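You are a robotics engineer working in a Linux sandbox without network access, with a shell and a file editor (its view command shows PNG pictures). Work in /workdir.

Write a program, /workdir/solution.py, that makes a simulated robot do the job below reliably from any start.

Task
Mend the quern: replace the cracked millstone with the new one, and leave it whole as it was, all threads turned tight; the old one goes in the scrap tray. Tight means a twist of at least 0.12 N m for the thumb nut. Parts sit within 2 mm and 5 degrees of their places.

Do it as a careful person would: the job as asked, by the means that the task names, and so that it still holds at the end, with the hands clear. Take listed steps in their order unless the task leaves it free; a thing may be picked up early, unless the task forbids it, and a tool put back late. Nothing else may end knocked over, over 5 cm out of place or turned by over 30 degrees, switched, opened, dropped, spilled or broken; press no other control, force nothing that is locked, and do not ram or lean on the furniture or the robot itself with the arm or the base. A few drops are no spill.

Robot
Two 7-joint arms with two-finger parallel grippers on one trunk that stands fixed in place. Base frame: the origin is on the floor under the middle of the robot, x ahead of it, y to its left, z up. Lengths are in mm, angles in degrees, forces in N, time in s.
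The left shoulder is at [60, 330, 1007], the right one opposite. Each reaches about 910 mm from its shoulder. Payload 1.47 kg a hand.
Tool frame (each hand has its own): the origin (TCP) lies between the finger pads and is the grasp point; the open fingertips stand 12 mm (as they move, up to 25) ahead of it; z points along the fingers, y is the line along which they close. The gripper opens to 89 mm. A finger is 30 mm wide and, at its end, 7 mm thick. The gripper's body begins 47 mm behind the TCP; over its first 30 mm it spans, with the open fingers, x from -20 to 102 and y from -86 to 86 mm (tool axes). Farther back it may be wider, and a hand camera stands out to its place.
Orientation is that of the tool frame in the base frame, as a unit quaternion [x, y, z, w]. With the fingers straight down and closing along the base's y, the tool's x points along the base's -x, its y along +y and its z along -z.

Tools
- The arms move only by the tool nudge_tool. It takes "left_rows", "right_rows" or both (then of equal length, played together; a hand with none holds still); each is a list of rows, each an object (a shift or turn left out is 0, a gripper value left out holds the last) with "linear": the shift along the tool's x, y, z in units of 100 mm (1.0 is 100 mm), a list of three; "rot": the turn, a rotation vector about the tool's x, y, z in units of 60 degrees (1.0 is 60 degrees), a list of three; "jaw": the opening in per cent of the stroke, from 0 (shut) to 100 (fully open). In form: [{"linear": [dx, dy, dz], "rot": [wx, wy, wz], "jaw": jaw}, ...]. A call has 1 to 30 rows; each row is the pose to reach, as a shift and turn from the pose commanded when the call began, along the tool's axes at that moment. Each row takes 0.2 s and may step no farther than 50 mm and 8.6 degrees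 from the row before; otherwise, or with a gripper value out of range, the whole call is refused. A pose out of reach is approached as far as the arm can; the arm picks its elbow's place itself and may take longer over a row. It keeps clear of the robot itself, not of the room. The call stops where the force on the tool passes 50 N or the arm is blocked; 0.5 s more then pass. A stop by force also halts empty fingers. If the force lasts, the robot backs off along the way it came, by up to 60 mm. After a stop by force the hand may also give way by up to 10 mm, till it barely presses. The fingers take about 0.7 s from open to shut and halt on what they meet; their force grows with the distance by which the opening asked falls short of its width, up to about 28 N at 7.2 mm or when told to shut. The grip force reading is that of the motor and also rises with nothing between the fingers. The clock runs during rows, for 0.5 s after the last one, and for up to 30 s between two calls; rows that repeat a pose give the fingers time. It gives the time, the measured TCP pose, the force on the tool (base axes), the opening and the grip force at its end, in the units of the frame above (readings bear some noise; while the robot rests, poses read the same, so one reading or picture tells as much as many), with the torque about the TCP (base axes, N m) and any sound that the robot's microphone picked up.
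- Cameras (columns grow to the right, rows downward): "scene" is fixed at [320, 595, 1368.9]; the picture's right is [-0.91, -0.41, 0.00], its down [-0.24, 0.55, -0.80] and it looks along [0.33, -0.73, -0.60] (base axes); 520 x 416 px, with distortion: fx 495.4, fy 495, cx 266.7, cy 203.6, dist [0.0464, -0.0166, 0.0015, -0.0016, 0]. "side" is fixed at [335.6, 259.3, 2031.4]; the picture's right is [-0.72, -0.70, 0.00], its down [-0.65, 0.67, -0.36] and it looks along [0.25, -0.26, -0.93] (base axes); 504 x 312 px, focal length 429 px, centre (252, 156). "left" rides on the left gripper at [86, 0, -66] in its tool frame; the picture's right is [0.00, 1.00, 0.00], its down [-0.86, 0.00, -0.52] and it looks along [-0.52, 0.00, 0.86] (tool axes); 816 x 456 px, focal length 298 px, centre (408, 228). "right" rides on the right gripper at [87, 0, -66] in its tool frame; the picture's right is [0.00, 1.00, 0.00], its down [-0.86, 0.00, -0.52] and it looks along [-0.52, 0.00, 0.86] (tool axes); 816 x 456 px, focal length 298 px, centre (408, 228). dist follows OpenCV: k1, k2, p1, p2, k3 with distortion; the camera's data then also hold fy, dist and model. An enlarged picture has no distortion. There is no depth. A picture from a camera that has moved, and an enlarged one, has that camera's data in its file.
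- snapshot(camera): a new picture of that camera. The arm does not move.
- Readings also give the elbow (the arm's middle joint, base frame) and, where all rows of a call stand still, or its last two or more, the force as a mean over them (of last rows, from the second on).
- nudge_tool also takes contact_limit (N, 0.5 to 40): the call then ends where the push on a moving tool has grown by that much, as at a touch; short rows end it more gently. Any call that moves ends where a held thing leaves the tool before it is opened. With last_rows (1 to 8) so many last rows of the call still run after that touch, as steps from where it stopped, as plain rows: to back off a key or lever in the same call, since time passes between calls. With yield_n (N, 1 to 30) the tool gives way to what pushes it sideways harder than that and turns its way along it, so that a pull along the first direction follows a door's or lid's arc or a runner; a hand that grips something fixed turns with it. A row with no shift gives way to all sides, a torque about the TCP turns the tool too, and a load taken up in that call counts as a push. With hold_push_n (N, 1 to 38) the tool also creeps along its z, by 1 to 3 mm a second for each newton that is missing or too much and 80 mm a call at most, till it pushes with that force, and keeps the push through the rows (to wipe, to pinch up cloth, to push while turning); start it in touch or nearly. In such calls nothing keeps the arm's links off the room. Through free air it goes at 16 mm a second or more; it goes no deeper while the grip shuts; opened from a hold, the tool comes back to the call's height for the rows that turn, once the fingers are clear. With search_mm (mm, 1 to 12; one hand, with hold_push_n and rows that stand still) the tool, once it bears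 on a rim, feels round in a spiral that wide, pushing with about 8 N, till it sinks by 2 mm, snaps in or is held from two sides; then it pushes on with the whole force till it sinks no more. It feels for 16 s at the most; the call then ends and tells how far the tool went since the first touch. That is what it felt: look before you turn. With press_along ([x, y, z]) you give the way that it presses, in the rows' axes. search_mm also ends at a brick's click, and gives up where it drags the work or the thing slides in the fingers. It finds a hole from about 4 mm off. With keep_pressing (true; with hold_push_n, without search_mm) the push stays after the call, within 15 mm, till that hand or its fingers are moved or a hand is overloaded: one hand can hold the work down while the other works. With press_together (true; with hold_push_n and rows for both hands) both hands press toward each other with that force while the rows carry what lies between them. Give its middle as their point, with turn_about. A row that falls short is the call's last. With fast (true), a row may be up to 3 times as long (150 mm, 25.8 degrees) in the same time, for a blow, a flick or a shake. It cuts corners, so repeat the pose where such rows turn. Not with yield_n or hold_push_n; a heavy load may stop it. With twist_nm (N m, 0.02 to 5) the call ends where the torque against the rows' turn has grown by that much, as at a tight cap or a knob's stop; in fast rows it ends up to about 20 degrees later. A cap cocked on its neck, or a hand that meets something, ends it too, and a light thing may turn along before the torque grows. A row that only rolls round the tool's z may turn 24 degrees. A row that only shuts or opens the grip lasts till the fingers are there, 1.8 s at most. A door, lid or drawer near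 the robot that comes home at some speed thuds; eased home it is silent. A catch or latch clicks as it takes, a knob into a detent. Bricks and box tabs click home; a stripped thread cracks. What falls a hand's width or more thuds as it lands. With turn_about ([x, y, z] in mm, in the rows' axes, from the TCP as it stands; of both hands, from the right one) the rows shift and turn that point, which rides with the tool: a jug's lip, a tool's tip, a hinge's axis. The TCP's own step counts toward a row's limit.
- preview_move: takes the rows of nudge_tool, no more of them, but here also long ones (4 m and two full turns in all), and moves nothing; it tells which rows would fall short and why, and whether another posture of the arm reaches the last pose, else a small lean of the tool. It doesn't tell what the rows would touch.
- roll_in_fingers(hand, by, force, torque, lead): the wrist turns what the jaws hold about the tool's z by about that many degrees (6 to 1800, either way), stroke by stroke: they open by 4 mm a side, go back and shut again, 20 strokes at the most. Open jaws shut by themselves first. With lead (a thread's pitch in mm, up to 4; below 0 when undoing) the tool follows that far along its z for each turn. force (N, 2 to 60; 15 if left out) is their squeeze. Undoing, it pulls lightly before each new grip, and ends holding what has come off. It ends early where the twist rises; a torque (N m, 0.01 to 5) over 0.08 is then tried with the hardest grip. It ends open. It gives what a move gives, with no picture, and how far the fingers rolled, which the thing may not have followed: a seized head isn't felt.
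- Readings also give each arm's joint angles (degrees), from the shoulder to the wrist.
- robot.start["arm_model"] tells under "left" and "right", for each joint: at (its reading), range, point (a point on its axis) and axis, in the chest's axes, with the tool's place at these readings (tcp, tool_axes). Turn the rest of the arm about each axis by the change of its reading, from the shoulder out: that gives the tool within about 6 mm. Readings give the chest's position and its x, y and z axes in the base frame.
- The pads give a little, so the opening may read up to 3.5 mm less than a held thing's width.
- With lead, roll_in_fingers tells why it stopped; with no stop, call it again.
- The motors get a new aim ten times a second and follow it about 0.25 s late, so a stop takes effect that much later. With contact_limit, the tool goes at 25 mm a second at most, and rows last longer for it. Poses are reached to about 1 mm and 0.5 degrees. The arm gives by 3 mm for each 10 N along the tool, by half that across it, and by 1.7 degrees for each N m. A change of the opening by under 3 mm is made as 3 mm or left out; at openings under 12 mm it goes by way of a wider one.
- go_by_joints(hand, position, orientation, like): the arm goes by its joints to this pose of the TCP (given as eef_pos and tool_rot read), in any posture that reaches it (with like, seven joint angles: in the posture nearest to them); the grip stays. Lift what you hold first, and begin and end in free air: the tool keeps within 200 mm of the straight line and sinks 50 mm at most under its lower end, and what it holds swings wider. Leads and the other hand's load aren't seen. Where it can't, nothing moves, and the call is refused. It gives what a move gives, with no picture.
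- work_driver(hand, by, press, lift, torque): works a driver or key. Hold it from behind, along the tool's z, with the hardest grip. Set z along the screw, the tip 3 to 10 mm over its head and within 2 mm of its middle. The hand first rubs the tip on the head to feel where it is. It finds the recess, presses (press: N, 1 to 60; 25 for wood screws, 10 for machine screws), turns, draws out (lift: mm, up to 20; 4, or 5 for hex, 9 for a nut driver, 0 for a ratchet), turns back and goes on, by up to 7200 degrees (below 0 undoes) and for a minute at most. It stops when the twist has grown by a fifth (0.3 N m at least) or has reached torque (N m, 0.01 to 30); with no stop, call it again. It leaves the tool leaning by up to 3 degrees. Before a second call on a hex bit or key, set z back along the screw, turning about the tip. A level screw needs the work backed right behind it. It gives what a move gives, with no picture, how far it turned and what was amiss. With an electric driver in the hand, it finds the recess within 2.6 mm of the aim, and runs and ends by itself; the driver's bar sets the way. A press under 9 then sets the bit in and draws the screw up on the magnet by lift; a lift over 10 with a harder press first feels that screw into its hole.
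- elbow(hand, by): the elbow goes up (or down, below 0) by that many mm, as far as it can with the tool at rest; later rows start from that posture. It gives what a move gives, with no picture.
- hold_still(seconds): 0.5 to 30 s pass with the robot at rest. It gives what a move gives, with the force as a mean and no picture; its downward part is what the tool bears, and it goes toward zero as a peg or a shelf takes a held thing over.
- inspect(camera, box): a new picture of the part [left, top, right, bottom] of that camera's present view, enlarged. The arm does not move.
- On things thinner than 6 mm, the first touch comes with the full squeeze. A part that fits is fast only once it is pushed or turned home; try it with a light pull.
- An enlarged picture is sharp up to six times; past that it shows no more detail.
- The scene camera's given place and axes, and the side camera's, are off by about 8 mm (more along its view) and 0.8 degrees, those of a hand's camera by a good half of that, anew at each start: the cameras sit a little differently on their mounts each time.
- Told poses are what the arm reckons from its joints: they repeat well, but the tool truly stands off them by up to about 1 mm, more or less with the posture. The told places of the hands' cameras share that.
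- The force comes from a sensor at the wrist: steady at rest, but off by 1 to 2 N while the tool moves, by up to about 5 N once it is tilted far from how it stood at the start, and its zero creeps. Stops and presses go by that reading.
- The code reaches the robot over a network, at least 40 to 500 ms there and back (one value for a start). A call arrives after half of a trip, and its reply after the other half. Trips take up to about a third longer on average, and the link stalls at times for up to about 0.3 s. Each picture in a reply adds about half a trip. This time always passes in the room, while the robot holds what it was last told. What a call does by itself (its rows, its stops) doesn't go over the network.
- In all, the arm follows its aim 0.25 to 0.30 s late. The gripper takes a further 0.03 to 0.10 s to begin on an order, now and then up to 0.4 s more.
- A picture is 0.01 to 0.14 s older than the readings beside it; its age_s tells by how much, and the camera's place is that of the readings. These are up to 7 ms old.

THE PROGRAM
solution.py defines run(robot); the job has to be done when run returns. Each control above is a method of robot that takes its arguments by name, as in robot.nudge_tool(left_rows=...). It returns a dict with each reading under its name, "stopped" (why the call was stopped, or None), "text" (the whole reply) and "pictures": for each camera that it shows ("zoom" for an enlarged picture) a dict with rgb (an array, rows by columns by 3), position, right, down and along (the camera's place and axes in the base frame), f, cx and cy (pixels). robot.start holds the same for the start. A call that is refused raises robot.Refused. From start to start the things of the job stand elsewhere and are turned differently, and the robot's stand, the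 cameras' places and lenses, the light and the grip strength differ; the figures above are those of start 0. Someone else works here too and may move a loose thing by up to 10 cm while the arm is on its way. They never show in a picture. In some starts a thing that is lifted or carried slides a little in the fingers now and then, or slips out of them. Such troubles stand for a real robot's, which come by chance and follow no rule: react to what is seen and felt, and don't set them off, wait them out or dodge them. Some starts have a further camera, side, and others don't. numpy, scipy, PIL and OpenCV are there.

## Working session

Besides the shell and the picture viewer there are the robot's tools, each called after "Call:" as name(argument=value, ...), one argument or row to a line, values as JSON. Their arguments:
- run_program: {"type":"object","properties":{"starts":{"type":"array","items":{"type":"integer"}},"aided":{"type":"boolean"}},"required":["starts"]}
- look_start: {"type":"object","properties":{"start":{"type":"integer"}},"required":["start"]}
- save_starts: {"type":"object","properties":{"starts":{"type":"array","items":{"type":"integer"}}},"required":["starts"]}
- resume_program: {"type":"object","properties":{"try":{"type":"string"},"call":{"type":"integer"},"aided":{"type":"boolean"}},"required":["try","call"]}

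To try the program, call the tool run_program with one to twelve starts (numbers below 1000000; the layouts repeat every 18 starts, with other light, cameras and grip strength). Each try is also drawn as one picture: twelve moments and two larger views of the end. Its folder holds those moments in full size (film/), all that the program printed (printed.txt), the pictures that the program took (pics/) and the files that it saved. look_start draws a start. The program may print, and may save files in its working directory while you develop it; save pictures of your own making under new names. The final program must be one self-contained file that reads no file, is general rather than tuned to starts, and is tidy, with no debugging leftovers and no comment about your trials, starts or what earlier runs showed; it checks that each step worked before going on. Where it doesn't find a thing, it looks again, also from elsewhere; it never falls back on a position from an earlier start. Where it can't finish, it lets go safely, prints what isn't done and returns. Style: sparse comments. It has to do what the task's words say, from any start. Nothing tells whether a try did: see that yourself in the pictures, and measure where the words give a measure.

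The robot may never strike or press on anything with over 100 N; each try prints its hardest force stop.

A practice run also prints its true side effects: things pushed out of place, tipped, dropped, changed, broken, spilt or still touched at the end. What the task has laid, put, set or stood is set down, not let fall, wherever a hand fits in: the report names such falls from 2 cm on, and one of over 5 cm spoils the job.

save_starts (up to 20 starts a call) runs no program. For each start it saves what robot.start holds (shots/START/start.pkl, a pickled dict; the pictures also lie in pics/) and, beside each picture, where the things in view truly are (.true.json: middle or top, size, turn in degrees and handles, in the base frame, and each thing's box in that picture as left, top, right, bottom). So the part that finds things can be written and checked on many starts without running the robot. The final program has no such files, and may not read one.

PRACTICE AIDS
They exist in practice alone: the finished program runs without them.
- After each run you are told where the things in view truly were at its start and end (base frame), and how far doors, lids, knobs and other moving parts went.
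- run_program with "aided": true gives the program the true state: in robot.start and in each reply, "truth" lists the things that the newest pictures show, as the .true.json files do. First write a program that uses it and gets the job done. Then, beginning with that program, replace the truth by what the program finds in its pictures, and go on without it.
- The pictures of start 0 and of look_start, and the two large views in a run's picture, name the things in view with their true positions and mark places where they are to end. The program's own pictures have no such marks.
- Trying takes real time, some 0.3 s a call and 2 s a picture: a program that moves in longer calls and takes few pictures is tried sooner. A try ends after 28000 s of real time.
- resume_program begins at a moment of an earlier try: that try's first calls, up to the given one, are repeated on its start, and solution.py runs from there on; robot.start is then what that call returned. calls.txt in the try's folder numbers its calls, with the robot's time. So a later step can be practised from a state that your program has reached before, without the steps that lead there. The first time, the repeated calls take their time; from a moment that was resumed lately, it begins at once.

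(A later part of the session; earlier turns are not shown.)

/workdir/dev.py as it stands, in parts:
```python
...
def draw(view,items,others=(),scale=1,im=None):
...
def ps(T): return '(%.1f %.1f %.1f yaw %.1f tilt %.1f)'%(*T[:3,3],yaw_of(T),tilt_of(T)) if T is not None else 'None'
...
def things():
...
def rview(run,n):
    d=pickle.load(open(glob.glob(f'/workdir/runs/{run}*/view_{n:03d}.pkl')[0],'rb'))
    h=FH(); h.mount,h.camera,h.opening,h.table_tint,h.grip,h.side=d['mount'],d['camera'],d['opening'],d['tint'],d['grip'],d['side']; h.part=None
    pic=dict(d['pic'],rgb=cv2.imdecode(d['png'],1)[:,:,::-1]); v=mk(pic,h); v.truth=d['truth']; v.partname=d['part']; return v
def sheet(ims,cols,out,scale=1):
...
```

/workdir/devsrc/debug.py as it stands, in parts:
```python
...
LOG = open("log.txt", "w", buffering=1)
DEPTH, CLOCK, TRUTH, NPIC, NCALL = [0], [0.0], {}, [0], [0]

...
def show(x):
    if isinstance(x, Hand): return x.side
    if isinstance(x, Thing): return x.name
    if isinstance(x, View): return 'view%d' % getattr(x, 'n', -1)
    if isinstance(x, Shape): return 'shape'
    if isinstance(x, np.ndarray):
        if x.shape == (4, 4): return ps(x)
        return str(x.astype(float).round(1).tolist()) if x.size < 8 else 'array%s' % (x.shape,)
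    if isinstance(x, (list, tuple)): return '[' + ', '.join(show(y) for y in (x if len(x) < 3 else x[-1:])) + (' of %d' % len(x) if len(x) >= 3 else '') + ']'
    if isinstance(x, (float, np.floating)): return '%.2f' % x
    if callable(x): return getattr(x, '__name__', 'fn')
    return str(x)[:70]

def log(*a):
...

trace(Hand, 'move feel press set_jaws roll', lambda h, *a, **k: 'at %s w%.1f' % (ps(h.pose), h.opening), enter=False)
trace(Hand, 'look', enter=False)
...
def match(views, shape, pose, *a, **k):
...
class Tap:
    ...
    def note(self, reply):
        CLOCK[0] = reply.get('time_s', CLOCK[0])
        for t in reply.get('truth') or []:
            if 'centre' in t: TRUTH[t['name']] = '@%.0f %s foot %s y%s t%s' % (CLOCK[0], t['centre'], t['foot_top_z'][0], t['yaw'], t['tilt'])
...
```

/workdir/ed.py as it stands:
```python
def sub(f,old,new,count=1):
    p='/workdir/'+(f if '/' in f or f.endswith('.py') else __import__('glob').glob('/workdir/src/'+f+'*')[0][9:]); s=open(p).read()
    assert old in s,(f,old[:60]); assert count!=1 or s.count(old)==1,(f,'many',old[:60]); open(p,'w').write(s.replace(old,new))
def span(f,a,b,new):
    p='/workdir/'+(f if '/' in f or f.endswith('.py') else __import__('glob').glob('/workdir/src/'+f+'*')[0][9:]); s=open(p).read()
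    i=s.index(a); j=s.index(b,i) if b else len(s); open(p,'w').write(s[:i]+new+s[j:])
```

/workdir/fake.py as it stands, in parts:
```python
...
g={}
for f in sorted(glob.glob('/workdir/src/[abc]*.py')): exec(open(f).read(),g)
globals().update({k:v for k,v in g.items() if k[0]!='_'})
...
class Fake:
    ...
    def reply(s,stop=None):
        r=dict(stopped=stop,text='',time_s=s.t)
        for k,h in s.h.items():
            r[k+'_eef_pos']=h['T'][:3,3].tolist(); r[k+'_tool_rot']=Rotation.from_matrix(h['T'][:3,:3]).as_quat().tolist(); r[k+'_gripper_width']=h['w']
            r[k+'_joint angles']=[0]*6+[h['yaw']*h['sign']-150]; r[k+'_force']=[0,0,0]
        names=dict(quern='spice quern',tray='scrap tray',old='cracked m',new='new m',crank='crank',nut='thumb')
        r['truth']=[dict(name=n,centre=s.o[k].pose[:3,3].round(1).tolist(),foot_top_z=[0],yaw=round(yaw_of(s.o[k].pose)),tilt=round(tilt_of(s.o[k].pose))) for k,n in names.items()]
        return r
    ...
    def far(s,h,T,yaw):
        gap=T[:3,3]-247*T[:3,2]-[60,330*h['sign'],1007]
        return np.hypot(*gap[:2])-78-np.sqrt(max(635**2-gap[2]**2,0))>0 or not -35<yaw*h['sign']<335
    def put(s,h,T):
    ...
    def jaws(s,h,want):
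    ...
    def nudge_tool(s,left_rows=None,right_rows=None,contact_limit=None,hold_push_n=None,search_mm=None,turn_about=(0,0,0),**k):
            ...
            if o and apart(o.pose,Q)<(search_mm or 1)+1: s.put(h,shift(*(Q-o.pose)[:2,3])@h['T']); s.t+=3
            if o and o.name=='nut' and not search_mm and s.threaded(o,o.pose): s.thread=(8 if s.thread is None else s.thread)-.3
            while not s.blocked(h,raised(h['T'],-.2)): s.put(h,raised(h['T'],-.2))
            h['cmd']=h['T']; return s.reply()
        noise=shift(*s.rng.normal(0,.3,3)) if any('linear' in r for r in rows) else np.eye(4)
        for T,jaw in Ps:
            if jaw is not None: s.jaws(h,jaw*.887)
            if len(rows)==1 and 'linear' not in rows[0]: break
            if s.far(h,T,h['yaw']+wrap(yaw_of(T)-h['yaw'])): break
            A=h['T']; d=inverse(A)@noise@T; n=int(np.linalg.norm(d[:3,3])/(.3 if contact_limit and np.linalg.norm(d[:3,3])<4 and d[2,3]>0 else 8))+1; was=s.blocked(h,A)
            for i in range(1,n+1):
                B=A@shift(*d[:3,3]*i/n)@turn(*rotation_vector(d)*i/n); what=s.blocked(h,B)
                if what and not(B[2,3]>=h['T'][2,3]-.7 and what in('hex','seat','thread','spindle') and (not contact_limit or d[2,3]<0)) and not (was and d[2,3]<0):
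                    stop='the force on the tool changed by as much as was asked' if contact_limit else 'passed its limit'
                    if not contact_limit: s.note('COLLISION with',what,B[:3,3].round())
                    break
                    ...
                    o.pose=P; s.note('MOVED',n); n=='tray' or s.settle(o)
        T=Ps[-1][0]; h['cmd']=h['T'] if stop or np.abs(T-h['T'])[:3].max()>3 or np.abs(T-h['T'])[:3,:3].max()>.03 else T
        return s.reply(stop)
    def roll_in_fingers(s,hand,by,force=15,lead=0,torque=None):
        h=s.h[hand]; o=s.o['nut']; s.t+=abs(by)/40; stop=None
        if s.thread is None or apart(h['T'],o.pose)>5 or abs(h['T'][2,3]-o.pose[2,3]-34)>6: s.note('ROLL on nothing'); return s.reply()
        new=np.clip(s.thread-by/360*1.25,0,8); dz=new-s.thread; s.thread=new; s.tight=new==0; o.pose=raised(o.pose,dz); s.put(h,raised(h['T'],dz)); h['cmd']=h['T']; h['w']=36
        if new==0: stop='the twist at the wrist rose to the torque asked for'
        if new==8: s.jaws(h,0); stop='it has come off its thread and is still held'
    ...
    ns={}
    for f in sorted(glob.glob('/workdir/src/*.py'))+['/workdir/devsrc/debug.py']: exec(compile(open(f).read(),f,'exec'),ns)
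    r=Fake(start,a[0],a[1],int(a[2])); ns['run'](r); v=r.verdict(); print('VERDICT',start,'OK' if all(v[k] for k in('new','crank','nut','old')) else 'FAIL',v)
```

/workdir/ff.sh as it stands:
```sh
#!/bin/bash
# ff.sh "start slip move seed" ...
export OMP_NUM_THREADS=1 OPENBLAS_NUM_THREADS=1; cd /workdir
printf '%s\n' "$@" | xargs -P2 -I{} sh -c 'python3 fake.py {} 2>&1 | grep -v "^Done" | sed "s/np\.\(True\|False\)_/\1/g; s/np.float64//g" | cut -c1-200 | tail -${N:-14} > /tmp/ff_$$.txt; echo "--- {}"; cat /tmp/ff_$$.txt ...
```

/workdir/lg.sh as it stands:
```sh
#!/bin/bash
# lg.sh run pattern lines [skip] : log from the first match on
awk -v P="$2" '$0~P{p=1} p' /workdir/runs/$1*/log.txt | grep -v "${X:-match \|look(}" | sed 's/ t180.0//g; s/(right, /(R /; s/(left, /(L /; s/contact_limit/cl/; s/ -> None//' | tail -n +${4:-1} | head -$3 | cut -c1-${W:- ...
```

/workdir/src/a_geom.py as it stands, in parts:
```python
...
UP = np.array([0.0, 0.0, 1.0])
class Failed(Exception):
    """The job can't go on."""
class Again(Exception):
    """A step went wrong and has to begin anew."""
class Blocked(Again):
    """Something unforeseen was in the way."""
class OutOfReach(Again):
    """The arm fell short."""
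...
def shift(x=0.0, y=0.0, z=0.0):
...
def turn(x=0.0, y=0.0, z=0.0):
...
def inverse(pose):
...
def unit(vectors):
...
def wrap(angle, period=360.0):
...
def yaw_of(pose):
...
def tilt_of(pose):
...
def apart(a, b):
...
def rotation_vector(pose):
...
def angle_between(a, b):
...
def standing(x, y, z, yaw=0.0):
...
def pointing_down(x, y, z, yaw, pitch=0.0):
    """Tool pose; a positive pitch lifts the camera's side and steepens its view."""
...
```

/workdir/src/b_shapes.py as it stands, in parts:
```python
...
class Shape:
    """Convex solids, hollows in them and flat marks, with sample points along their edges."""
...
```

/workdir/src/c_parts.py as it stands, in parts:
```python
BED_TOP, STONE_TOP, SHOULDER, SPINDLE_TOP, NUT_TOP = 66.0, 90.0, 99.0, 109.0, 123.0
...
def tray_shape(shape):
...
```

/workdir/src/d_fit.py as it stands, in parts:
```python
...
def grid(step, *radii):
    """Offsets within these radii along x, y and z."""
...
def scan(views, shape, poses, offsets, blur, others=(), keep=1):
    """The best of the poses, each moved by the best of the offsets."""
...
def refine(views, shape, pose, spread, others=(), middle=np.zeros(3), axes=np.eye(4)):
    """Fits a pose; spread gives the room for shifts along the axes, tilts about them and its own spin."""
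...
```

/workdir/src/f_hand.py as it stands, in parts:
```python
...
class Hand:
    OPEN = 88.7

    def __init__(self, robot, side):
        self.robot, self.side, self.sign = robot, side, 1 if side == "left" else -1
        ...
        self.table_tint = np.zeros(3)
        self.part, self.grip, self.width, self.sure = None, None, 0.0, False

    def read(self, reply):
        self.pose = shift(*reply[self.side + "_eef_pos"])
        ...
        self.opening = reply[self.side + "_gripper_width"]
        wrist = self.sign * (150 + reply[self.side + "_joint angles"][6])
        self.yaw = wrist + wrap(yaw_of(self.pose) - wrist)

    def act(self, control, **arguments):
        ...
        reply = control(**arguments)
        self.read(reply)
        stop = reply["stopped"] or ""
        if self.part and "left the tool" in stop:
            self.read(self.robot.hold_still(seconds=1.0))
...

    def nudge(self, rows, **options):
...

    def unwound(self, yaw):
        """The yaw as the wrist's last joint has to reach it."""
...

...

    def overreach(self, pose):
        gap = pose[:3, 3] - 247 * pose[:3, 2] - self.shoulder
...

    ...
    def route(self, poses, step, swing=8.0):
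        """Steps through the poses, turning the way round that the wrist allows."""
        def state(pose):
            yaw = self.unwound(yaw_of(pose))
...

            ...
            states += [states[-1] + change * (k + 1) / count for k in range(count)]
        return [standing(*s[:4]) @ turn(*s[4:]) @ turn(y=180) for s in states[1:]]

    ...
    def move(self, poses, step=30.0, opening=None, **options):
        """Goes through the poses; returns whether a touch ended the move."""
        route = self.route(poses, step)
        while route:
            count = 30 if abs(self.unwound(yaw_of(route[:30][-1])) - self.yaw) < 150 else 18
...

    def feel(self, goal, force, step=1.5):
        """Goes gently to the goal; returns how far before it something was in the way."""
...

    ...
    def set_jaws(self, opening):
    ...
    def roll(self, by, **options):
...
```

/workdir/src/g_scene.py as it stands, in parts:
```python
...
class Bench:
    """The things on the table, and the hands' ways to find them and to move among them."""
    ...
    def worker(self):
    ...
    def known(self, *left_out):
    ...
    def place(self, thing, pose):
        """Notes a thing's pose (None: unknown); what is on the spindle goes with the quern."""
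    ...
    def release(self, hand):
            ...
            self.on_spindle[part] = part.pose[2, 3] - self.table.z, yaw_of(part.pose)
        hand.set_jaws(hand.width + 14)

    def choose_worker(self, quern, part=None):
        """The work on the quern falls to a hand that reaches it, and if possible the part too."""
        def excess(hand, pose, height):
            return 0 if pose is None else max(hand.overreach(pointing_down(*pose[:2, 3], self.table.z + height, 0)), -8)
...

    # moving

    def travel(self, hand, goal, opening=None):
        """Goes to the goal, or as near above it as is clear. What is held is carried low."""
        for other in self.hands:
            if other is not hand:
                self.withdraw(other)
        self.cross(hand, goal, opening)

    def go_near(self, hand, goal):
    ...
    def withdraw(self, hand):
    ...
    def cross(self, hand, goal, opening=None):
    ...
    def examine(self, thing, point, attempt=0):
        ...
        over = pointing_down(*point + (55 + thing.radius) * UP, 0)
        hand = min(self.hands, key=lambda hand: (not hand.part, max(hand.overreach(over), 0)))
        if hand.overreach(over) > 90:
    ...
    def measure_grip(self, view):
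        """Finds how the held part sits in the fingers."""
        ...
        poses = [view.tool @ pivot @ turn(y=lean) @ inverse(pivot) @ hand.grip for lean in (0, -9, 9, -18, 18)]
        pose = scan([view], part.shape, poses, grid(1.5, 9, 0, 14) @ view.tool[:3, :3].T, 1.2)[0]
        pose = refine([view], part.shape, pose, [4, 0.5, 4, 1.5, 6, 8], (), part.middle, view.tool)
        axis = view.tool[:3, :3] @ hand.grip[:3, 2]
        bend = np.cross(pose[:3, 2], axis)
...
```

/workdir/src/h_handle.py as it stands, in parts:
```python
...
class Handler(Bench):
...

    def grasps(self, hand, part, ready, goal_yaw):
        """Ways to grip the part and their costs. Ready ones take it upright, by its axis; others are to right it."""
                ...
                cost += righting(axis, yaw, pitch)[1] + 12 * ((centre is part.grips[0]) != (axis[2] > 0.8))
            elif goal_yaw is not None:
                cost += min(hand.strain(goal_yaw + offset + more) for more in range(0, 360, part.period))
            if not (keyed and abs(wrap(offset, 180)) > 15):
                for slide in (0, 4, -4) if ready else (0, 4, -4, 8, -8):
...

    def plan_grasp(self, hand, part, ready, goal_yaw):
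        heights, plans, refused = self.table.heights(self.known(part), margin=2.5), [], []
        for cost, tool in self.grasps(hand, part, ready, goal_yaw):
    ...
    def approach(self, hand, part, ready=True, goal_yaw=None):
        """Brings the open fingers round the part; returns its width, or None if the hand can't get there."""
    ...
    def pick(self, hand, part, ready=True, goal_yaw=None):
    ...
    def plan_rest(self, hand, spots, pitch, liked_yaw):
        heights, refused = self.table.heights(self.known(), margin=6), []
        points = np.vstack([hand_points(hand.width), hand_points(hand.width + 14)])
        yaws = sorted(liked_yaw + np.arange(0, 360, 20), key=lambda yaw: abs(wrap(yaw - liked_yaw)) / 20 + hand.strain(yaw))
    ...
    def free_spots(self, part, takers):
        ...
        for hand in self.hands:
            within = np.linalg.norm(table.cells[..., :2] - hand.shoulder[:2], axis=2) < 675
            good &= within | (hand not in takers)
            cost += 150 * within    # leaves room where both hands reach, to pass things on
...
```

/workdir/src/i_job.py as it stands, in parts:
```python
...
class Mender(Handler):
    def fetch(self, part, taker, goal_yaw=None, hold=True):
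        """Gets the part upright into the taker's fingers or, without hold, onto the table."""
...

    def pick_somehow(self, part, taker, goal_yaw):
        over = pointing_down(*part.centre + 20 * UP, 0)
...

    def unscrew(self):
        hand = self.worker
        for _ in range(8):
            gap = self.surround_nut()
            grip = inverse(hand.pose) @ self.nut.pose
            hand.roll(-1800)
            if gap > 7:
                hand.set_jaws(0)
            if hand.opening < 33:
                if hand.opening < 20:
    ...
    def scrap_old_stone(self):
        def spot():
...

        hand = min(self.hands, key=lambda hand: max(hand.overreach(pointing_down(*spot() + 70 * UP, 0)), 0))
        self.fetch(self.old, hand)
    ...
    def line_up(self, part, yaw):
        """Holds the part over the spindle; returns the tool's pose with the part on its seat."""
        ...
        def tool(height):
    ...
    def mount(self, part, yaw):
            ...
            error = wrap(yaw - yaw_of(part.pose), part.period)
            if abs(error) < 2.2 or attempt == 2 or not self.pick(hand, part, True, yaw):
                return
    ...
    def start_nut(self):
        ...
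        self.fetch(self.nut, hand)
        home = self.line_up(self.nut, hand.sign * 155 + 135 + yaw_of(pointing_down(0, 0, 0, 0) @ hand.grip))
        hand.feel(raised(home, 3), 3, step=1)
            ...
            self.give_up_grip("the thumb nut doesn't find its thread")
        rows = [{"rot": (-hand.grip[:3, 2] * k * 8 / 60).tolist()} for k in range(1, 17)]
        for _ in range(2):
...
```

View /workdir/v/a.png

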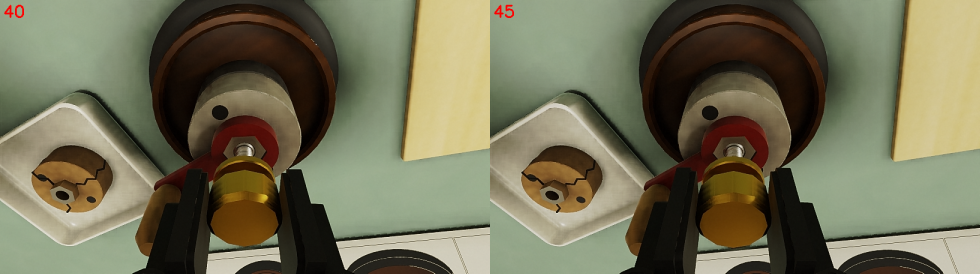

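```bash
cd /workdir && python3 - <<'EOF'
from ed import *
# --- hand
sub('f','''    OPEN = 88.7
''','''    OPEN = 88.7
    MID_YAW = 140    # the last joint turns about 175 degrees to either side of this
''')
sub('f','wrist = self.sign * (150 + reply','wrist = self.sign * (self.MID_YAW + reply')
sub('f','''        self.read(reply)
        stop = reply["stopped"] or ""
''','''        self.read(reply)
        stop, self.fell_short = reply["stopped"] or "", "out of reach" in reply["text"]
''')
sub('f','''None, None, 0.0, False
''','''None, None, 0.0, False
        self.fell_short = False
''')
span('f','    def unwound','    def overreach','''    def unwound(self, yaw, last=None):
        """The yaw as the wrist's last joint has to reach it."""
        near = self.yaw if last is None else last
        near = near if abs(wrap(yaw - near)) < 12 else self.sign * self.MID_YAW
        return near + wrap(yaw - near)

    def strain(self, yaw, easy=125):
        yaw = self.unwound(yaw)
        return max(abs(yaw - self.sign * self.MID_YAW) - easy, 0) / 3 + abs(yaw - self.yaw) / 90

    def awkward(self, point):
        """Above -10, the arm is near its full stretch or far across the body at this point."""
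        x, y = (point - self.shoulder)[:2]
        across = np.degrees(np.arctan2(-self.sign * y, x))
        return max(self.overreach(pointing_down(*point, 0)), 5 * (across - 42), -10)

''')
span('f','        def state(pose):','        return [standing(*s[:4])','''        def state(pose, last):
            yaw = self.unwound(yaw_of(pose), last)
            return np.r_[pose[:3, 3], yaw, rotation_vector(turn(z=-yaw) @ pose @ turn(y=180))]

        states = [state(self.aim, self.yaw)]
        for pose in poses:
            change = state(pose, states[-1][3]) - states[-1]
            angle = abs(change[3]) + 1.6 * np.linalg.norm(change[4:])
            count = int(max(np.linalg.norm(change[:3]) / step, angle / swing)) + 1
            states += [states[-1] + change * (k + 1) / count for k in range(count)]
''')
span('f','        route = self.route(poses, step)\n        while','    def feel','''        route, second_go = self.route(poses, step), False
        while route:
            count = 30 if max(angle_between(self.aim, pose) for pose in route[:30]) < 150 else 18
            leg, route = route[:count], route[count:]
            rows = self.rows(leg + leg[-1:] * (not route and len(leg) < 30))
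            if opening is not None:
                rows = [dict(row, jaw=min(100 * opening / self.OPEN, 100)) for row in rows]
            stop = self.nudge(rows, **options)
            goal, error = leg[-1], inverse(leg[-1]) @ self.pose
            if "as much as was asked" in stop:
                way = unit(goal[:3, 3] - self.aim[:3, 3])
                self.aim = shift(*way * (way @ (self.pose - goal)[:3, 3])) @ goal
                return True
            if not stop and np.linalg.norm(error[:3, 3]) < 2.5 and angle_between(goal, self.pose) < 2:
                # Each move lands a little off at random, so the readings only trim the reckoned aim.
                self.aim = goal @ shift(*error[:3, 3] / 4) @ turn(*rotation_vector(error) / 4)
                continue
            self.aim, self.sure = self.pose, self.sure and not stop
            if stop:
                raise Blocked(f"the {self.side} hand was stopped on its way")
            if self.fell_short:
                raise OutOfReach(f"the {self.side} arm fell short")
            if not second_go:
                route, second_go = self.route([goal], step) + route, True
        return False

''')
# --- scene
sub('g','''        hand.set_jaws(hand.width + 14)
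''','''        hand.set_jaws(hand.width + 14)
        hand.aim = hand.pose
''')
span('g','        def excess(hand','    # moving','''        def trouble(hand):
            return hand.awkward(quern[:3, 3] + 150 * UP), 0 if part is None else hand.awkward(part[:3, 3]), hand.sign

        if not any(hand.part for hand in self.hands):
            self.hands.sort(key=trouble)

''')
sub('g','''        for other in self.hands:
            if other is not hand:
                self.withdraw(other)
        self.cross(hand, goal, opening)
''','''        self.make_way(hand)
        self.cross(hand, goal, opening)

    def make_way(self, hand):
        self.withdraw(self.hands[hand is self.hands[0]])
''')
sub('g','key=lambda hand: (not hand.part, max(hand.overreach(over), 0)))','key=lambda hand: (not hand.part, hand.awkward(over[:3, 3])))')
span('g','        pose = scan([view], part.shape, poses, grid(1.5, 9, 0, 14)','        axis = view.tool','''        poses = poses[:1] + scan([view], part.shape, poses, grid(1.5, 9, 0, 14) @ view.tool[:3, :3].T, 1.2, keep=5)
        poses = [refine([view], part.shape, pose, [4, 0.5, 4, 1.5, 6, 8], (), part.middle, view.tool) for pose in poses]
        pose = max(poses, key=lambda pose: match([view], part.shape, pose))
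''')
# --- handling
sub('h','def grasps(self, hand, part, ready, goal_yaw):','def grasps(self, hand, part, ready, wish):')
sub('h','''            elif goal_yaw is not None:
                cost += min(hand.strain(goal_yaw + offset + more) for more in range(0, 360, part.period))
''','''            elif wish:
                cost += wish(yaw)
''')
sub('h','''    def plan_grasp(self, hand, part, ready, goal_yaw):
''','''    def plan_grasp(self, hand, part, ready, wish):
        self.make_way(hand)
''')
sub('h','goal_yaw','wish',0)
sub('h','''        heights, refused = self.table.heights(self.known(), margin=6), []
''','''        self.make_way(hand)
        heights, refused = self.table.heights(self.known(), margin=6), []
''')
sub('h','''            within = np.linalg.norm(table.cells[..., :2] - hand.shoulder[:2], axis=2) < 675
''','''            x, y = np.moveaxis(table.cells - hand.shoulder, -1, 0)[:2]
            within = (np.hypot(x, y) < 675) & (-hand.sign * y < 0.85 * x)
''')
span('i','    def pick_somehow','    def unscrew','''    def pick_somehow(self, part, taker, wish):
        seated = part in self.on_spindle
        hands = sorted(self.hands, key=lambda hand: (hand.awkward(part.centre), hand is not taker))
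        for ready, hand in product([True] * (tilt_of(part.pose) < 8) + [False] * (not seated), hands):
            if self.pick(hand, part, ready, wish if hand is taker else None):
                return
        self.place(self.quern if seated else part, None)
        raise Again(f"no hand can get at the {part.name}")

    def surround_nut(self):
        """Brings the open fingers round the nut; returns how far the nut stands over its seat."""
        if self.approach(self.worker, self.nut, wish=lambda yaw: self.worker.strain(yaw, easy=40)) is None:
            raise Failed("the hand can't get at the thumb nut")
        return self.on_spindle[self.nut][0] - SHOULDER

''')
sub('i','product([True] * (tilt_of(part.pose) < 8) + [False] * (not seated), hands)','product([True, False][int(tilt_of(part.pose) > 8):2 - seated], hands)')
sub('i','goal_yaw','wish',0)
sub('i','''            gap = self.surround_nut()
            grip = inverse(hand.pose) @ self.nut.pose
            hand.roll(-1800)
            if gap > 7:
                hand.set_jaws(0)
''','''            self.surround_nut()
            grip = inverse(hand.pose) @ self.nut.pose
            hand.roll(-1800)
''')
sub('i','''        hand = self.worker
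        self.fetch(part, hand, yaw)
        lag = yaw_of(pointing_down(0, 0, 0, 0) @ hand.grip)
        home = self.line_up(part, min(yaw + np.arange(0, 360, part.period), key=lambda yaw: hand.strain(yaw - lag)))
''','''        hand, yaws = self.worker, yaw + np.arange(0, 360, part.period)
        self.fetch(part, hand, lambda grasp: min(map(hand.strain, yaws + grasp - yaw_of(part.pose))))
        lag = yaw_of(pointing_down(0, 0, 0, 0) @ hand.grip)
        home = self.line_up(part, min(yaws, key=lambda yaw: hand.strain(yaw - lag)))
''')
sub('i','not self.pick(hand, part, True, yaw):','not self.pick(hand, part):')
sub('i','hand.sign * 155 + 135 + yaw_of','hand.sign * hand.MID_YAW + 120 + yaw_of')
sub('i','for k in range(1, 17)]','for k in range(1, 16)]')
sub('i','key=lambda hand: max(hand.overreach(pointing_down(*spot() + 70 * UP, 0)), 0))','key=lambda hand: hand.awkward(spot() + 70 * UP))')
sub('fake.py',"        if s.thread is None or apart(h['T'],o.pose)>5","        if s.thread is None and by<0 and apart(h['T'],o.pose)<5: s.jaws(h,0); return s.reply('it has come off its thread and is still held')\n        if s.thread is None or apart(h['T'],o.pose)>5")
sub('fake.py',"h['yaw']*h['sign']-150","h['yaw']*h['sign']-139")
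sub('fake.py',"not -35<yaw*h['sign']<335","not -36<yaw*h['sign']<314")
sub('fake.py',"h['yaw']+wrap(yaw_of(T)-h['yaw'])): break","h['yaw']+wrap(yaw_of(T)-h['yaw'])): s.short=True; break")
sub('fake.py',"r=dict(stopped=stop,text='',time_s=s.t)","r=dict(stopped=stop,text='out of reach'*s.__dict__.pop('short',0),time_s=s.t)")
sub('fake.py',"h['cmd']=h['T'] if stop or np.abs(T-h['T'])[:3].max()>3","h['cmd']=h['T'] if stop or 'short' in s.__dict__ or np.abs(T-h['T'])[:3].max()>3")
sub('devsrc/debug.py',"lambda h, *a, **k: 'at %s w%.1f' % (ps(h.pose), h.opening)","lambda h, *a, **k: 'at %s w%.1f F%s j%s' % (ps(h.pose), h.opening, np.round(LAST[h.side + '_force']).astype(int).tolist(), np.round(LAST[h.side + '_joint angles']).astype(int)[[0, 2, 6]].tolist())")
sub('devsrc/debug.py',"        CLOCK[0] = reply.get","        LAST.update({k: v for k, v in reply.items() if k != 'pictures'})\n        CLOCK[0] = reply.get")
sub('devsrc/debug.py',"DEPTH, CLOCK","LAST = {}\nDEPTH, CLOCK")
sub('devsrc/debug.py',"    if isinstance(x, (list, tuple)): return","    if isinstance(x, dict): return 'row'\n    if isinstance(x, set): x = list(x)\n    if isinstance(x, (list, tuple)): return")
EOF
cat > t_grip.py <<'EOF'
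from dev import *
th=things()
for run,n in [('010_start1',40),('010_start1',45),('010_start8',38),('010_start15',40),('010_start15',45),('010_start15',50),('010_start29',43)]:
    v=rview(run,n); h=v.hand; h.part=th['nut']; h.part.grips=[(0,0,18)]; t0=time.time()
    Bench.measure_grip(None,v); print(run,n,ps(turn(y=180)@h.grip),h.sure,'%.1f'%(time.time()-t0))
EOF
python3 t_grip.py; N=6 ./ff.sh 3 15 "1 0.01 0.01 1" "8 0.01 0.01 1"
```

```text
010_start1 40 (-0.7 -1.0 -34.2 yaw 119.6 tilt 0.3) True 0.2
010_start1 45 (-0.0 -1.0 -33.6 yaw 149.2 tilt 0.3) True 0.2
010_start8 38 (0.9 0.3 -34.3 yaw 164.5 tilt 0.2) True 0.2
010_start15 40 (-0.7 -1.0 -34.2 yaw 119.6 tilt 0.3) True 0.2
010_start15 45 (-0.0 -1.0 -33.6 yaw 149.2 tilt 0.3) True 0.2
010_start15 50 (-0.9 -1.0 -33.9 yaw 61.2 tilt 0.6) True 0.2
010_start29 43 (1.6 0.2 -34.3 yaw 177.7 tilt 0.3) True 0.2
--- 3
VERDICT 3 OK {'new': True, 'crank': True, 'nut': True, 'old': True, 'yaw': (0.0), 't': 517}
--- 15
VERDICT 15 OK {'new': True, 'crank': True, 'nut': True, 'old': True, 'yaw': (0.2), 't': 526}
--- 1 0.01 0.01 1
  File "/workdir/fake.py", line 140, in drop
    if not s.hits(grid(6,36,36,0)+[*P[:2,3],760],[o.name]) and s.hits(P[None,:3,3]-[30,0,50]): break
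                  ^^^^
NameError: name 'grid' is not defined

VERDICT 1 FAIL {'new': False, 'crank': False, 'nut': False, 'old': True, 'yaw': (0.0), 't': 310}
--- 8 0.01 0.01 1
   [12] MOVED new
   [50] MOVED new
   [50] new fell 8, tilt 0 -> 0
   [308] MOVED nut
Trying again: the thumb nut isn't where it was.
VERDICT 8 OK {'new': True, 'crank': True, 'nut': True, 'old': True, 'yaw': (-0.4), 't': 547}
```

```bash
cd /workdir && sed -i "s#'/workdir/src/\[abc\]\*.py'#'/workdir/src/[abcd]*.py'#" fake.py && python3 - <<'EOF'
from ed import *
sub('dev.py',"glob.glob(f'/workdir/runs/{run}*/view_{n:03d}.pkl')[0]","sorted(glob.glob(f'/workdir/runs/{run}*/view_{n:03d}.pkl'),key=len)[0]")
sub('/workdir/lg.sh'[9:] if False else './lg.sh',"/workdir/runs/$1*/log.txt","$(ls -d /workdir/runs/$1* | head -1)/log.txt")
EOF
./build.sh devsrc/debug.py; (N=30 nohup ./ff.sh $(for s in 0 1 2 3 4 5 6 7 8 9 10 11 12 13 14 15 16 17; do echo "$s@0.02@0.003@2"; done | tr '\n' ' ') > /dev/null 2>&1 &) ; sleep 1; pkill -f ff.sh; pkill -f xargs; pkill -f fake.py
cat > ffall.sh <<'EOF'
#!/bin/bash
# ffall.sh slip move seed out
a=(); for s in $(seq 0 17); do a+=("$s $1 $2 $3"); done; N=40 /workdir/ff.sh "${a[@]}" > $4 2>&1
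EOF
chmod +x ffall.sh; nohup setsid ./ffall.sh 0.02 0.003 2 /tmp/slip2.txt >/dev/null 2>&1 &
```

```text
1577 solution.py
```

Call:
run_program(
  starts=[3,15,22,29,32,41],
  aided=true,
)

```text
start 3: the program ran to its end; ended at 727 s after 191 calls; force stops 0; side effects: none; picture: runs/011_start3/film.png
truly, at the start (base frame, mm): spice quern middle [682.0, -50.0, 794.0], turned -94.0 degrees; new millstone middle [610.0, 122.0, 764.0], turned 74.0 degrees; quern crank middle [681.0, -72.0, 851.0], turned -94.0 degrees; thumb nut middle [682.0, -50.0, 851.0], turned -94.0 degrees; cracked millstone middle [682.0, -50.0, 822.0], turned -94.0 degrees; quern scrap top [645.0, -244.0, 744.0], turned -106.0 degrees; quern parts board middle [593.0, 183.0, 744.0], turned -107.0 degrees; scrap tray middle [645.0, -244.0, 753.0], turned -106.0 degrees; cherry jar middle [590.0, -440.0, 777.0], turned -103.0 degrees
truly, at the end (base frame, mm): spice quern middle [682.0, -50.0, 794.0], turned -94.0 degrees; new millstone middle [683.0, -50.0, 822.0], turned 86.0 degrees; quern crank middle [681.0, -71.0, 851.0], turned -94.0 degrees; thumb nut middle [682.0, -50.0, 851.0], turned 100.0 degrees; cracked millstone middle [646.0, -240.0, 760.0], turned -94.0 degrees; quern scrap top [645.0, -244.0, 744.0], turned -106.0 degrees; cherry jar middle [590.0, -440.0, 777.0], turned -103.0 degrees; quern parts board middle [594.0, 182.0, 744.0], turned -107.0 degrees; scrap tray middle [645.0, -244.0, 753.0], turned -106.0 degrees
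Done: take off the thumb nut.
Done: take off the crank.
Done: put the cracked stone in the scrap tray.
Done: fit the new stone.
Done: fit the crank.
Done: screw the thumb nut tight.

start 15: the program ran to its end; ended at 700 s after 170 calls; force stops 0; side effects: none; picture: runs/011_start15/film.png
truly, at the start (base frame, mm): spice quern middle [501.0, -53.0, 794.0], turned -75.0 degrees; new millstone middle [511.0, 144.0, 764.0], turned -128.0 degrees; quern crank middle [507.0, -74.0, 851.0], turned -75.0 degrees; thumb nut middle [501.0, -53.0, 851.0], turned -75.0 degrees; cracked millstone middle [501.0, -53.0, 822.0], turned -75.0 degrees; quern scrap top [533.0, -224.0, 744.0], turned -81.0 degrees; scrap tray middle [533.0, -224.0, 753.0], turned -81.0 degrees; quern parts board middle [555.0, 166.0, 744.0], turned -98.0 degrees; cherry jar middle [490.0, -440.0, 777.0], turned -103.0 degrees
truly, at the end (base frame, mm): spice quern middle [501.0, -54.0, 794.0], turned -72.0 degrees; new millstone middle [430.0, 41.0, 756.0], turned -75.0 degrees; quern crank middle [643.0, -20.0, 761.0], turned -73.0 degrees; thumb nut middle [430.0, -139.0, 752.0], turned -85.0 degrees; cracked millstone middle [534.0, -225.0, 760.0], turned -73.0 degrees; quern scrap top [533.0, -224.0, 744.0], turned -81.0 degrees; cherry jar middle [490.0, -440.0, 777.0], turned -103.0 degrees; scrap tray middle [533.0, -224.0, 753.0], turned -81.0 degrees; quern parts board middle [555.0, 165.0, 744.0], turned -98.0 degrees
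Done: take off the thumb nut.
Done: take off the crank.
Trying again: the right arm fell short.
Done: put the cracked stone in the scrap tray.
Stopped: there is no room to set the new stone down. Not done: fit the new stone; fit the crank; screw the thumb nut tight.

start 22: the program ran to its end; ended at 1033 s after 320 calls; force stops 0; side effects: none; picture: runs/011_start22/film.png
truly, at the start (base frame, mm): spice quern middle [581.0, -29.0, 794.0], turned -92.0 degrees; new millstone middle [609.0, 235.0, 764.0], turned 58.0 degrees; quern crank middle [580.0, -50.0, 851.0], turned -92.0 degrees; thumb nut middle [581.0, -29.0, 851.0], turned -92.0 degrees; cracked millstone middle [581.0, -29.0, 822.0], turned -92.0 degrees; quern scrap top [597.0, -218.0, 744.0], turned -87.0 degrees; quern parts board middle [608.0, 198.0, 744.0], turned -103.0 degrees; scrap tray middle [597.0, -218.0, 753.0], turned -87.0 degrees
truly, at the end (base frame, mm): spice quern middle [581.0, -29.0, 794.0], turned -92.0 degrees; new millstone middle [581.0, -28.0, 822.0], turned 88.0 degrees; quern crank middle [460.0, 9.0, 761.0], turned -91.0 degrees; thumb nut middle [491.0, -109.0, 752.0], turned -63.0 degrees; cracked millstone middle [598.0, -216.0, 760.0], turned 160.0 degrees; quern scrap top [597.0, -218.0, 744.0], turned -87.0 degrees; cherry jar middle [540.0, -440.0, 777.0], turned -103.0 degrees; scrap tray middle [597.0, -218.0, 753.0], turned -87.0 degrees; quern parts board middle [608.0, 198.0, 744.0], turned -103.0 degrees
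Done: take off the thumb nut.
Done: take off the crank.
Trying again: the scrap tray isn't where it was.
Done: put the cracked stone in the scrap tray.
Done: fit the new stone.
Stopped: the crank can't be got upright. Not done: fit the crank; screw the thumb nut tight.

start 29: the program ran to its end; ended at 763 s after 194 calls; force stops 0; side effects: none; picture: runs/011_start29/film.png
truly, at the start (base frame, mm): spice quern middle [512.0, -32.0, 794.0], turned -80.0 degrees; new millstone middle [542.0, 192.0, 764.0], turned -130.0 degrees; quern crank middle [516.0, -53.0, 851.0], turned -80.0 degrees; thumb nut middle [512.0, -32.0, 851.0], turned -80.0 degrees; cracked millstone middle [512.0, -32.0, 822.0], turned -80.0 degrees; quern scrap top [591.0, -251.0, 744.0], turned -94.0 degrees; scrap tray middle [591.0, -251.0, 753.0], turned -94.0 degrees; cherry jar middle [490.0, -440.0, 777.0], turned -103.0 degrees; quern parts board middle [597.0, 189.0, 744.0], turned -95.0 degrees
truly, at the end (base frame, mm): spice quern middle [512.0, -32.0, 794.0], turned -80.0 degrees; new millstone middle [513.0, -32.0, 822.0], turned -80.0 degrees; quern crank middle [517.0, -53.0, 851.0], turned -80.0 degrees; thumb nut middle [512.0, -32.0, 851.0], turned 27.0 degrees; cracked millstone middle [593.0, -248.0, 760.0], turned -80.0 degrees; quern scrap top [591.0, -251.0, 744.0], turned -94.0 degrees; cherry jar middle [490.0, -440.0, 777.0], turned -103.0 degrees; scrap tray middle [591.0, -251.0, 753.0], turned -94.0 degrees; quern parts board middle [597.0, 189.0, 744.0], turned -95.0 degrees
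Done: take off the thumb nut.
Done: take off the crank.
Done: put the cracked stone in the scrap tray.
Done: fit the new stone.
Done: fit the crank.
Done: screw the thumb nut tight.

start 32: the program ran to its end; ended at 498 s after 130 calls; force stops 0; side effects: none; picture: runs/011_start32/film.png
truly, at the start (base frame, mm): spice quern middle [585.0, -54.0, 794.0], turned -73.0 degrees; new millstone middle [600.0, 157.0, 764.0], turned -175.0 degrees; quern crank middle [591.0, -74.0, 851.0], turned -73.0 degrees; thumb nut middle [585.0, -54.0, 851.0], turned -73.0 degrees; cracked millstone middle [585.0, -54.0, 822.0], turned -73.0 degrees; quern scrap top [614.0, -255.0, 744.0], turned -77.0 degrees; quern parts board middle [600.0, 218.0, 744.0], turned -52.0 degrees
truly, at the end (base frame, mm): spice quern middle [585.0, -54.0, 794.0], turned -73.0 degrees; new millstone middle [505.0, 55.0, 756.0], turned 148.0 degrees; quern crank middle [463.0, -22.0, 761.0], turned -73.0 degrees; thumb nut middle [504.0, -155.0, 752.0], turned 48.0 degrees; cracked millstone middle [614.0, -254.0, 760.0], turned -73.0 degrees; quern scrap top [614.0, -255.0, 744.0], turned -77.0 degrees; cherry jar middle [540.0, -440.0, 777.0], turned -103.0 degrees; scrap tray middle [614.0, -255.0, 753.0], turned -77.0 degrees; quern parts board middle [600.0, 218.0, 744.0], turned -52.0 degrees
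Done: take off the thumb nut.
Done: take off the crank.
Done: put the cracked stone in the scrap tray.
Trying again: the left arm fell short.
Trying again: the left arm fell short.
Trying again: the left arm fell short.
Trying again: the left arm fell short.
Trying again: the left arm fell short.
Trying again: the left arm fell short.
Trying again: the left arm fell short.
Trying again: the left arm fell short.
Trying again: the left arm fell short.
Trying again: the left arm fell short.
Stopped: too many things went wrong. Not done: fit the new stone; fit the crank; screw the thumb nut tight.

start 41: the program ran to its end; ended at 757 s after 194 calls; force stops 0; side effects: none; picture: runs/011_start41/film.png
truly, at the start (base frame, mm): spice quern middle [628.0, 3.0, 794.0], turned -87.0 degrees; new millstone middle [734.0, 315.0, 764.0], turned -58.0 degrees; quern crank middle [629.0, -18.0, 851.0], turned -87.0 degrees; thumb nut middle [628.0, 3.0, 851.0], turned -87.0 degrees; cracked millstone middle [628.0, 3.0, 822.0], turned -87.0 degrees; quern scrap top [638.0, -207.0, 744.0], turned -115.0 degrees
truly, at the end (base frame, mm): spice quern middle [628.0, 3.0, 794.0], turned -87.0 degrees; new millstone middle [628.0, 4.0, 822.0], turned -86.0 degrees; quern crank middle [629.0, -18.0, 851.0], turned -86.0 degrees; thumb nut middle [628.0, 3.0, 851.0], turned 119.0 degrees; cracked millstone middle [640.0, -204.0, 760.0], turned -86.0 degrees; quern scrap top [638.0, -207.0, 744.0], turned -115.0 degrees; cherry jar middle [590.0, -390.0, 777.0], turned -103.0 degrees; scrap tray middle [638.0, -207.0, 753.0], turned -115.0 degrees; quern parts board middle [681.0, 230.0, 744.0], turned -88.0 degrees
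Done: take off the thumb nut.
Done: take off the crank.
Done: put the cracked stone in the scrap tray.
Done: fit the new stone.
Done: fit the crank.
Done: screw the thumb nut tight.
```

```bash
cd /workdir; for s in 15 32; do grep -h "nudge_tool.*reach" runs/011_start$s/log.txt | sed 's/  */ /g; s/.*as far as the arm can//' | cut -c1-130 | sort | uniq -c | sort -rn | head -4; grep -h "preview" runs/011_start$s/log.txt | sed 's/.*(row [0-9]*: //; s/; short by.*degrees;/;/; s/; it does with.*//' | cut -c1-130| sort | uniq -c | sort -rn | head -4; done; echo 22;  grep -h "preview" runs/011_start22/log.txt | sed 's/.*(row [0-9]*: //; s/; short by.*degrees;/;/; s/; it does with.*//' | cut -c1-130| sort | uniq -c | sort -rn | head -4; grep -h " j\[" runs/011_start32/log.txt | sed 's/ *\([0-9.]*\) #[0-9]* *\([a-z_]*\)(\(.\).* at (\([-0-9.]*\) \([-0-9.]*\) \([-0-9.]*\) y\([-0-9.]*\).* j/\1 \3 \4 \5 \6 \7 /' | awk '{printf "%d %s %d,%d,%d y%d %s%s%s\n",$1,$2,$3,$4,$5,$6,$7,$8,$9}' | awk 'NR%3==0' | paste - - | head -16
```

```text
      1 : row 4 (row 4: joint 1 at its end (1 is at the shoulder); short by 6.0 mm and 0.0 degrees)
      1 : row 14 (row 14: joint 1 at its end (1 is at the shoulder); short by 18.0 mm and 0.0 degrees)
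      4 : row 3 (row 3: joint 1 at its end (1 is at the shoulder); short by 4.0 mm and 1.0 degrees)
      3 : row 3 (row 3: joint 1 at its end (1 is at the shoulder); short by 5.0 mm and 1.0 degrees)
      1 : row 3 (row 3: joint 1 at its end (1 is at the shoulder); short by 5.0 mm and 2.0 degrees)
      1 : row 3 (row 3: joint 1 at its end (1 is at the shoulder); short by 3.0 mm and 1.0 degrees)
22
11 r 591,-20,938 y-19 [53,-31,-140]	32 r 618,-65,952 y70 [68,-74,110]
45 r 585,-52,888 y159 [72,-61,24]	48 r 585,-52,935 y159 [72,-62,26]
65 l 572,-27,946 y20 [39,-6,-127]	86 l 557,-62,961 y-70 [69,-50,132]
107 r 425,117,1050 y-9 [75,-44,-134]	121 r 615,-262,961 y-120 [62,-73,-77]
137 l 600,157,866 y120 [149,-119,-17]	151 r 584,-52,913 y-102 [76,-70,-76]
225 r 584,-52,876 y-12 [22,7,-137]	233 r 585,-52,914 y-102 [32,-5,-52]
304 r 584,-52,879 y27 [0,34,-167]	313 r 585,-52,916 y-103 [17,14,-45]
367 r 585,-52,886 y36 [-4,40,-174]	378 r 505,-154,775 y-23 [-8,29,-121]
380 r 505,-154,775 y-23 [-8,29,-121]	388 r 585,-53,896 y-72 [6,27,-70]
394 r 585,-53,856 y-73 [6,26,-69]	405 r 457,0,766 y-73 [14,26,-52]
407 r 457,0,766 y-73 [14,26,-52]	415 r 584,-52,871 y-73 [6,26,-70]
420 r 584,-52,832 y-72 [7,25,-68]	432 r 614,-252,784 y-72 [-11,21,-88]
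438 r 614,-252,769 y-72 [-10,20,-88]	446 r 399,-361,1059 y-29 [-22,13,-162]
457 l 600,157,773 y110 [154,-127,-23]	463 l 600,156,852 y110 [150,-120,-26]
491 l 505,55,766 y73 [148,-97,-31]	497 l 401,360,1060 y29 [100,-45,-96]
```

```bash
cd /workdir && X="match \|look(\|preview\|move(\|confirm(\|stop:\|travel(\|approach\|feel(\|set_jaws\|release\|free_spots\|measure_grip(\|pick ->" W=135 ./lg.sh 011_start22 "STEP fit_crank" 13 5; echo; X="match \|look(\|preview\|move(\|confirm(\|stop:\|travel(\|approach\|feel(\|set_jaws\|release\|measure_grip(\|pick ->" W=135 ./lg.sh 011_start15 "STEP fit_new" 14 5; grep -B2 "tray isn't" runs/011_start22/log.txt | cut -c1-120; grep -h -A1 "confirm(view[0-9]*, scrap" runs/01[01]_*/log.txt | grep match | awk '{printf "%s ",$NF}'; echo; grep -c "^---" /tmp/slip2.txt; grep VERDICT /tmp/slip2.txt | awk '{printf "%s:%s ",$2,$3}'; grep -h "Stopped\|Error" /tmp/slip2.txt | cut -c1-70 | sort | uniq -c
```

```text
 760.9 #202    confirm (581.3 -27.0 806.0 y-92.3 t0.5) T[@761 [581.0, -28.0, 822.0] foot 806.0 y88.0 t0]
 760.9 #202 mount(crank, -92.33)
 760.9 #202  slide_on(crank, -92.33)
 760.9 #202   fetch(crank, right, <lambda>)
 760.9 #202    pick(R crank, True, <lambda>)
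 760.9 #202      plan_grasp(R crank, True, <lambda>)  
 760.9 #202    pick(L crank, True, None)
 766.4 #203      plan_grasp(L crank, True, None)  
 766.4 #203    pick(R crank, False, <lambda>)
 766.4 #204      plan_grasp(R crank, False, <lambda>) -> [(474.3 -245.4 782.7 y-32.4), 17]  cpu 0.6
 772.0 #206       confirm (477.1 -195.1 739.8 y-92.5 t0.4) T[@772 [475.0, -218.0, 761.0] foot 740.0 y-92.0 t0]
 780.0 #209    put_aside(R right)
 780.0 #210     plan_rest(R array(48, 3), 0.43, -32.41) -> [[460.0, 10.0, 740.7], -32.41]  

 621.0 #138    pick(L new stone, True, None)
 625.1 #140      plan_grasp(L new stone, True, None) -> [(511.5 142.8 773.6 y37.5), 58]  
 629.5 #142       confirm (511.7 143.0 748.4 y52.4 t0.3) T[@630 [511.0, 144.0, 764.0] foot 748.0 y-128.0 t0]
 636.6 #145    put_aside(L right)
 636.6 #145     free_spots(new stone, [left, right]) -> []  
 636.6 #145     plan_rest(L [], 0.52, 37.81)  
 636.6 #145     plan_rest(L [], 0.03, 37.81)  
 636.6 #145     find()
 636.6 #145      survey(0)
 659.0 #154       survey -> [view38 of 3] 
 659.0 #154     free_spots(new stone, [left, right]) -> []  
 663.4 #155     plan_rest(L [], 0.52, 37.81)  
 663.4 #155     plan_rest(L [], 0.03, 37.81)  
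 663.4 #155     find()
 520.7 #124 confirm(view37, scrap tray)
 520.7 #124  match [view37] (596.6 -212.3 740.7 y93.3 t0.0) 0.39
 520.7 #124  !! Again the scrap tray isn't where it was
0.48 0.61 0.40 0.48 0.51 0.56 0.58 0.39 0.62 0.51 0.49 0.50 0.58 grep: /tmp/slip2.txt: No such file or directory
grep: /tmp/slip2.txt: No such file or directory
grep: /tmp/slip2.txt: No such file or directory
```

```bash
cd /workdir && for s in 15 3 41; do grep "roll(\|surround_nut ->\|roll_in" runs/011_start$s/log.txt | sed 's/  */ /g; s/roll_in_fingers fingers//; s/surround_nut ->/gap/; s/ #[0-9]*//; s/roll(right, //; s/the twist at the wrist rose to the torque asked for/TIGHT/; s/it has come off its thread and is still held/OFF/; s/ w[0-9.]* F/ F/; s/^ *[0-9.]* //' | tr '\n' '|' | cut -c1-900; echo; done; grep -h "confirm(view[0-9]*, quern" -A3 runs/011_start15/log.txt | grep "confirm ->" | head -6 | sed 's/.*T\[//' | tr '\n' ' '
cat > t_tray.py <<'EOF'
from dev import *
v=rview('011_start22',37); sh=tray_shape(Shape(3)); P=standing(596.6,-212.3,740.7,93.3); a=draw(v,[(sh,P)])
v=rview('009_start3',17); P=refine([v,rview('009_start3',18)],sh,standing(645,-244,740,-106),[5,5,.1,.1,.1,5]); print(ps(P),match([v],sh,P)); b=draw(v,[(sh,P)])
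sheet([a,b],2,'v/a.png',.85)
EOF
python3 t_tray.py
```

```text
gap 0.40 | rolled: -870.0|-1800) -> at (501.0 -53.4 877.1 y43.9 t179.3) F[0, 0, 0] j[146, -90, -152] |gap 3.58 | rolled: -870.0|-1800) -> at (501.4 -53.0 880.1 y44.8 t179.4) F[0, 0, 0] j[146, -90, -153] |gap 6.92 | rolled: -691.0|-1800) -> at (501.3 -53.0 882.3 y44.3 t179.3) F[0, 0, 0] j[147, -90, -153] |gap 8.11 | rolled: -871.0|-1800) -> at (501.1 -53.7 886.2 y42.3 t179.5) F[0, 0, 0] j[146, -90, -151] |gap 7.91 | rolled: -336.0|-1800) -> at (501.4 -53.8 883.0 y-128.0 t179.7) F[0, 0, 0] j[149, -104, 10] |gap 7.86 | rolled: -170.0|-1800) -> OFF at (501.5 -53.5 886.2 y44.8 t179.8) F[0, 0, -1] j[146, -88, -152] |

gap 0.42 | rolled: -831.0|-1800) -> at (682.9 -49.7 875.8 y0.9 t179.2) F[0, 0, 0] j[14, 20, -149] |gap 3.04 | rolled: -840.0|-1800) -> at (683.2 -49.5 880.9 y10.6 t179.7) F[0, 0, 0] j[9, 29, -156] |gap 6.01 | rolled: -660.0|-1800) -> OFF at (681.8 -50.5 887.6 y16.6 t179.8) F[0, 0, -1] j[8, 31, -162] |gap 6.90 | rolled: 1050.0|1800, torque=0.20) -> at (683.3 -50.0 876.6 y39.2 t179.3) F[0, 0, 0] j[35, -21, 157] |gap 3.28 | rolled: 872.0|1800, torque=0.20) -> TIGHT at (682.8 -49.7 873.6 y-162.5 t179.4) F[0, 0, 0] j[21, 6, 9] |gap 0.32 |

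gap 0.29 | rolled: -821.0|-1800) -> at (628.1 3.8 875.1 y-0.8 t179.3) F[0, 0, 0] j[20, 16, -143] |gap 3.02 | rolled: -840.0|-1800) -> at (628.0 3.8 878.5 y19.0 t179.1) F[0, 0, 0] j[11, 32, -156] |gap 5.68 | rolled: -670.0|-1800) -> OFF at (627.4 3.2 885.0 y25.3 t179.8) F[0, 0, -1] j[9, 36, -162] |gap 6.85 | rolled: 1050.0|1800, torque=0.20) -> at (627.7 3.7 876.4 y40.2 t179.0) F[1, 0, 0] j[43, -21, 162] |gap 2.99 | rolled: 868.0|1800, torque=0.20) -> TIGHT at (627.5 3.5 871.4 y-149.7 t179.1) F[1, -1, -1] j[24, 9, 4] |gap 0.28 |

@138 [501.0, -53.0, 794.0] foot 740.0 y-75.0 t0] @217 [501.0, -53.0, 794.0] foot 740.0 y-75.0 t0] @296 [501.0, -53.0, 794.0] foot 740.0 y-75.0 t0] @370 [501.0, -53.0, 794.0] foot 740.0 y-75.0 t0] @456 [501.0, -54.0, 794.0] foot 740.0 y-73.0 t0] @528 [501.0, -54.0, 794.0] foot 740.0 y-72.0 t0] (645.4 -244.2 739.8 yaw -105.9 tilt 0.2) 0.5538268783256864
```

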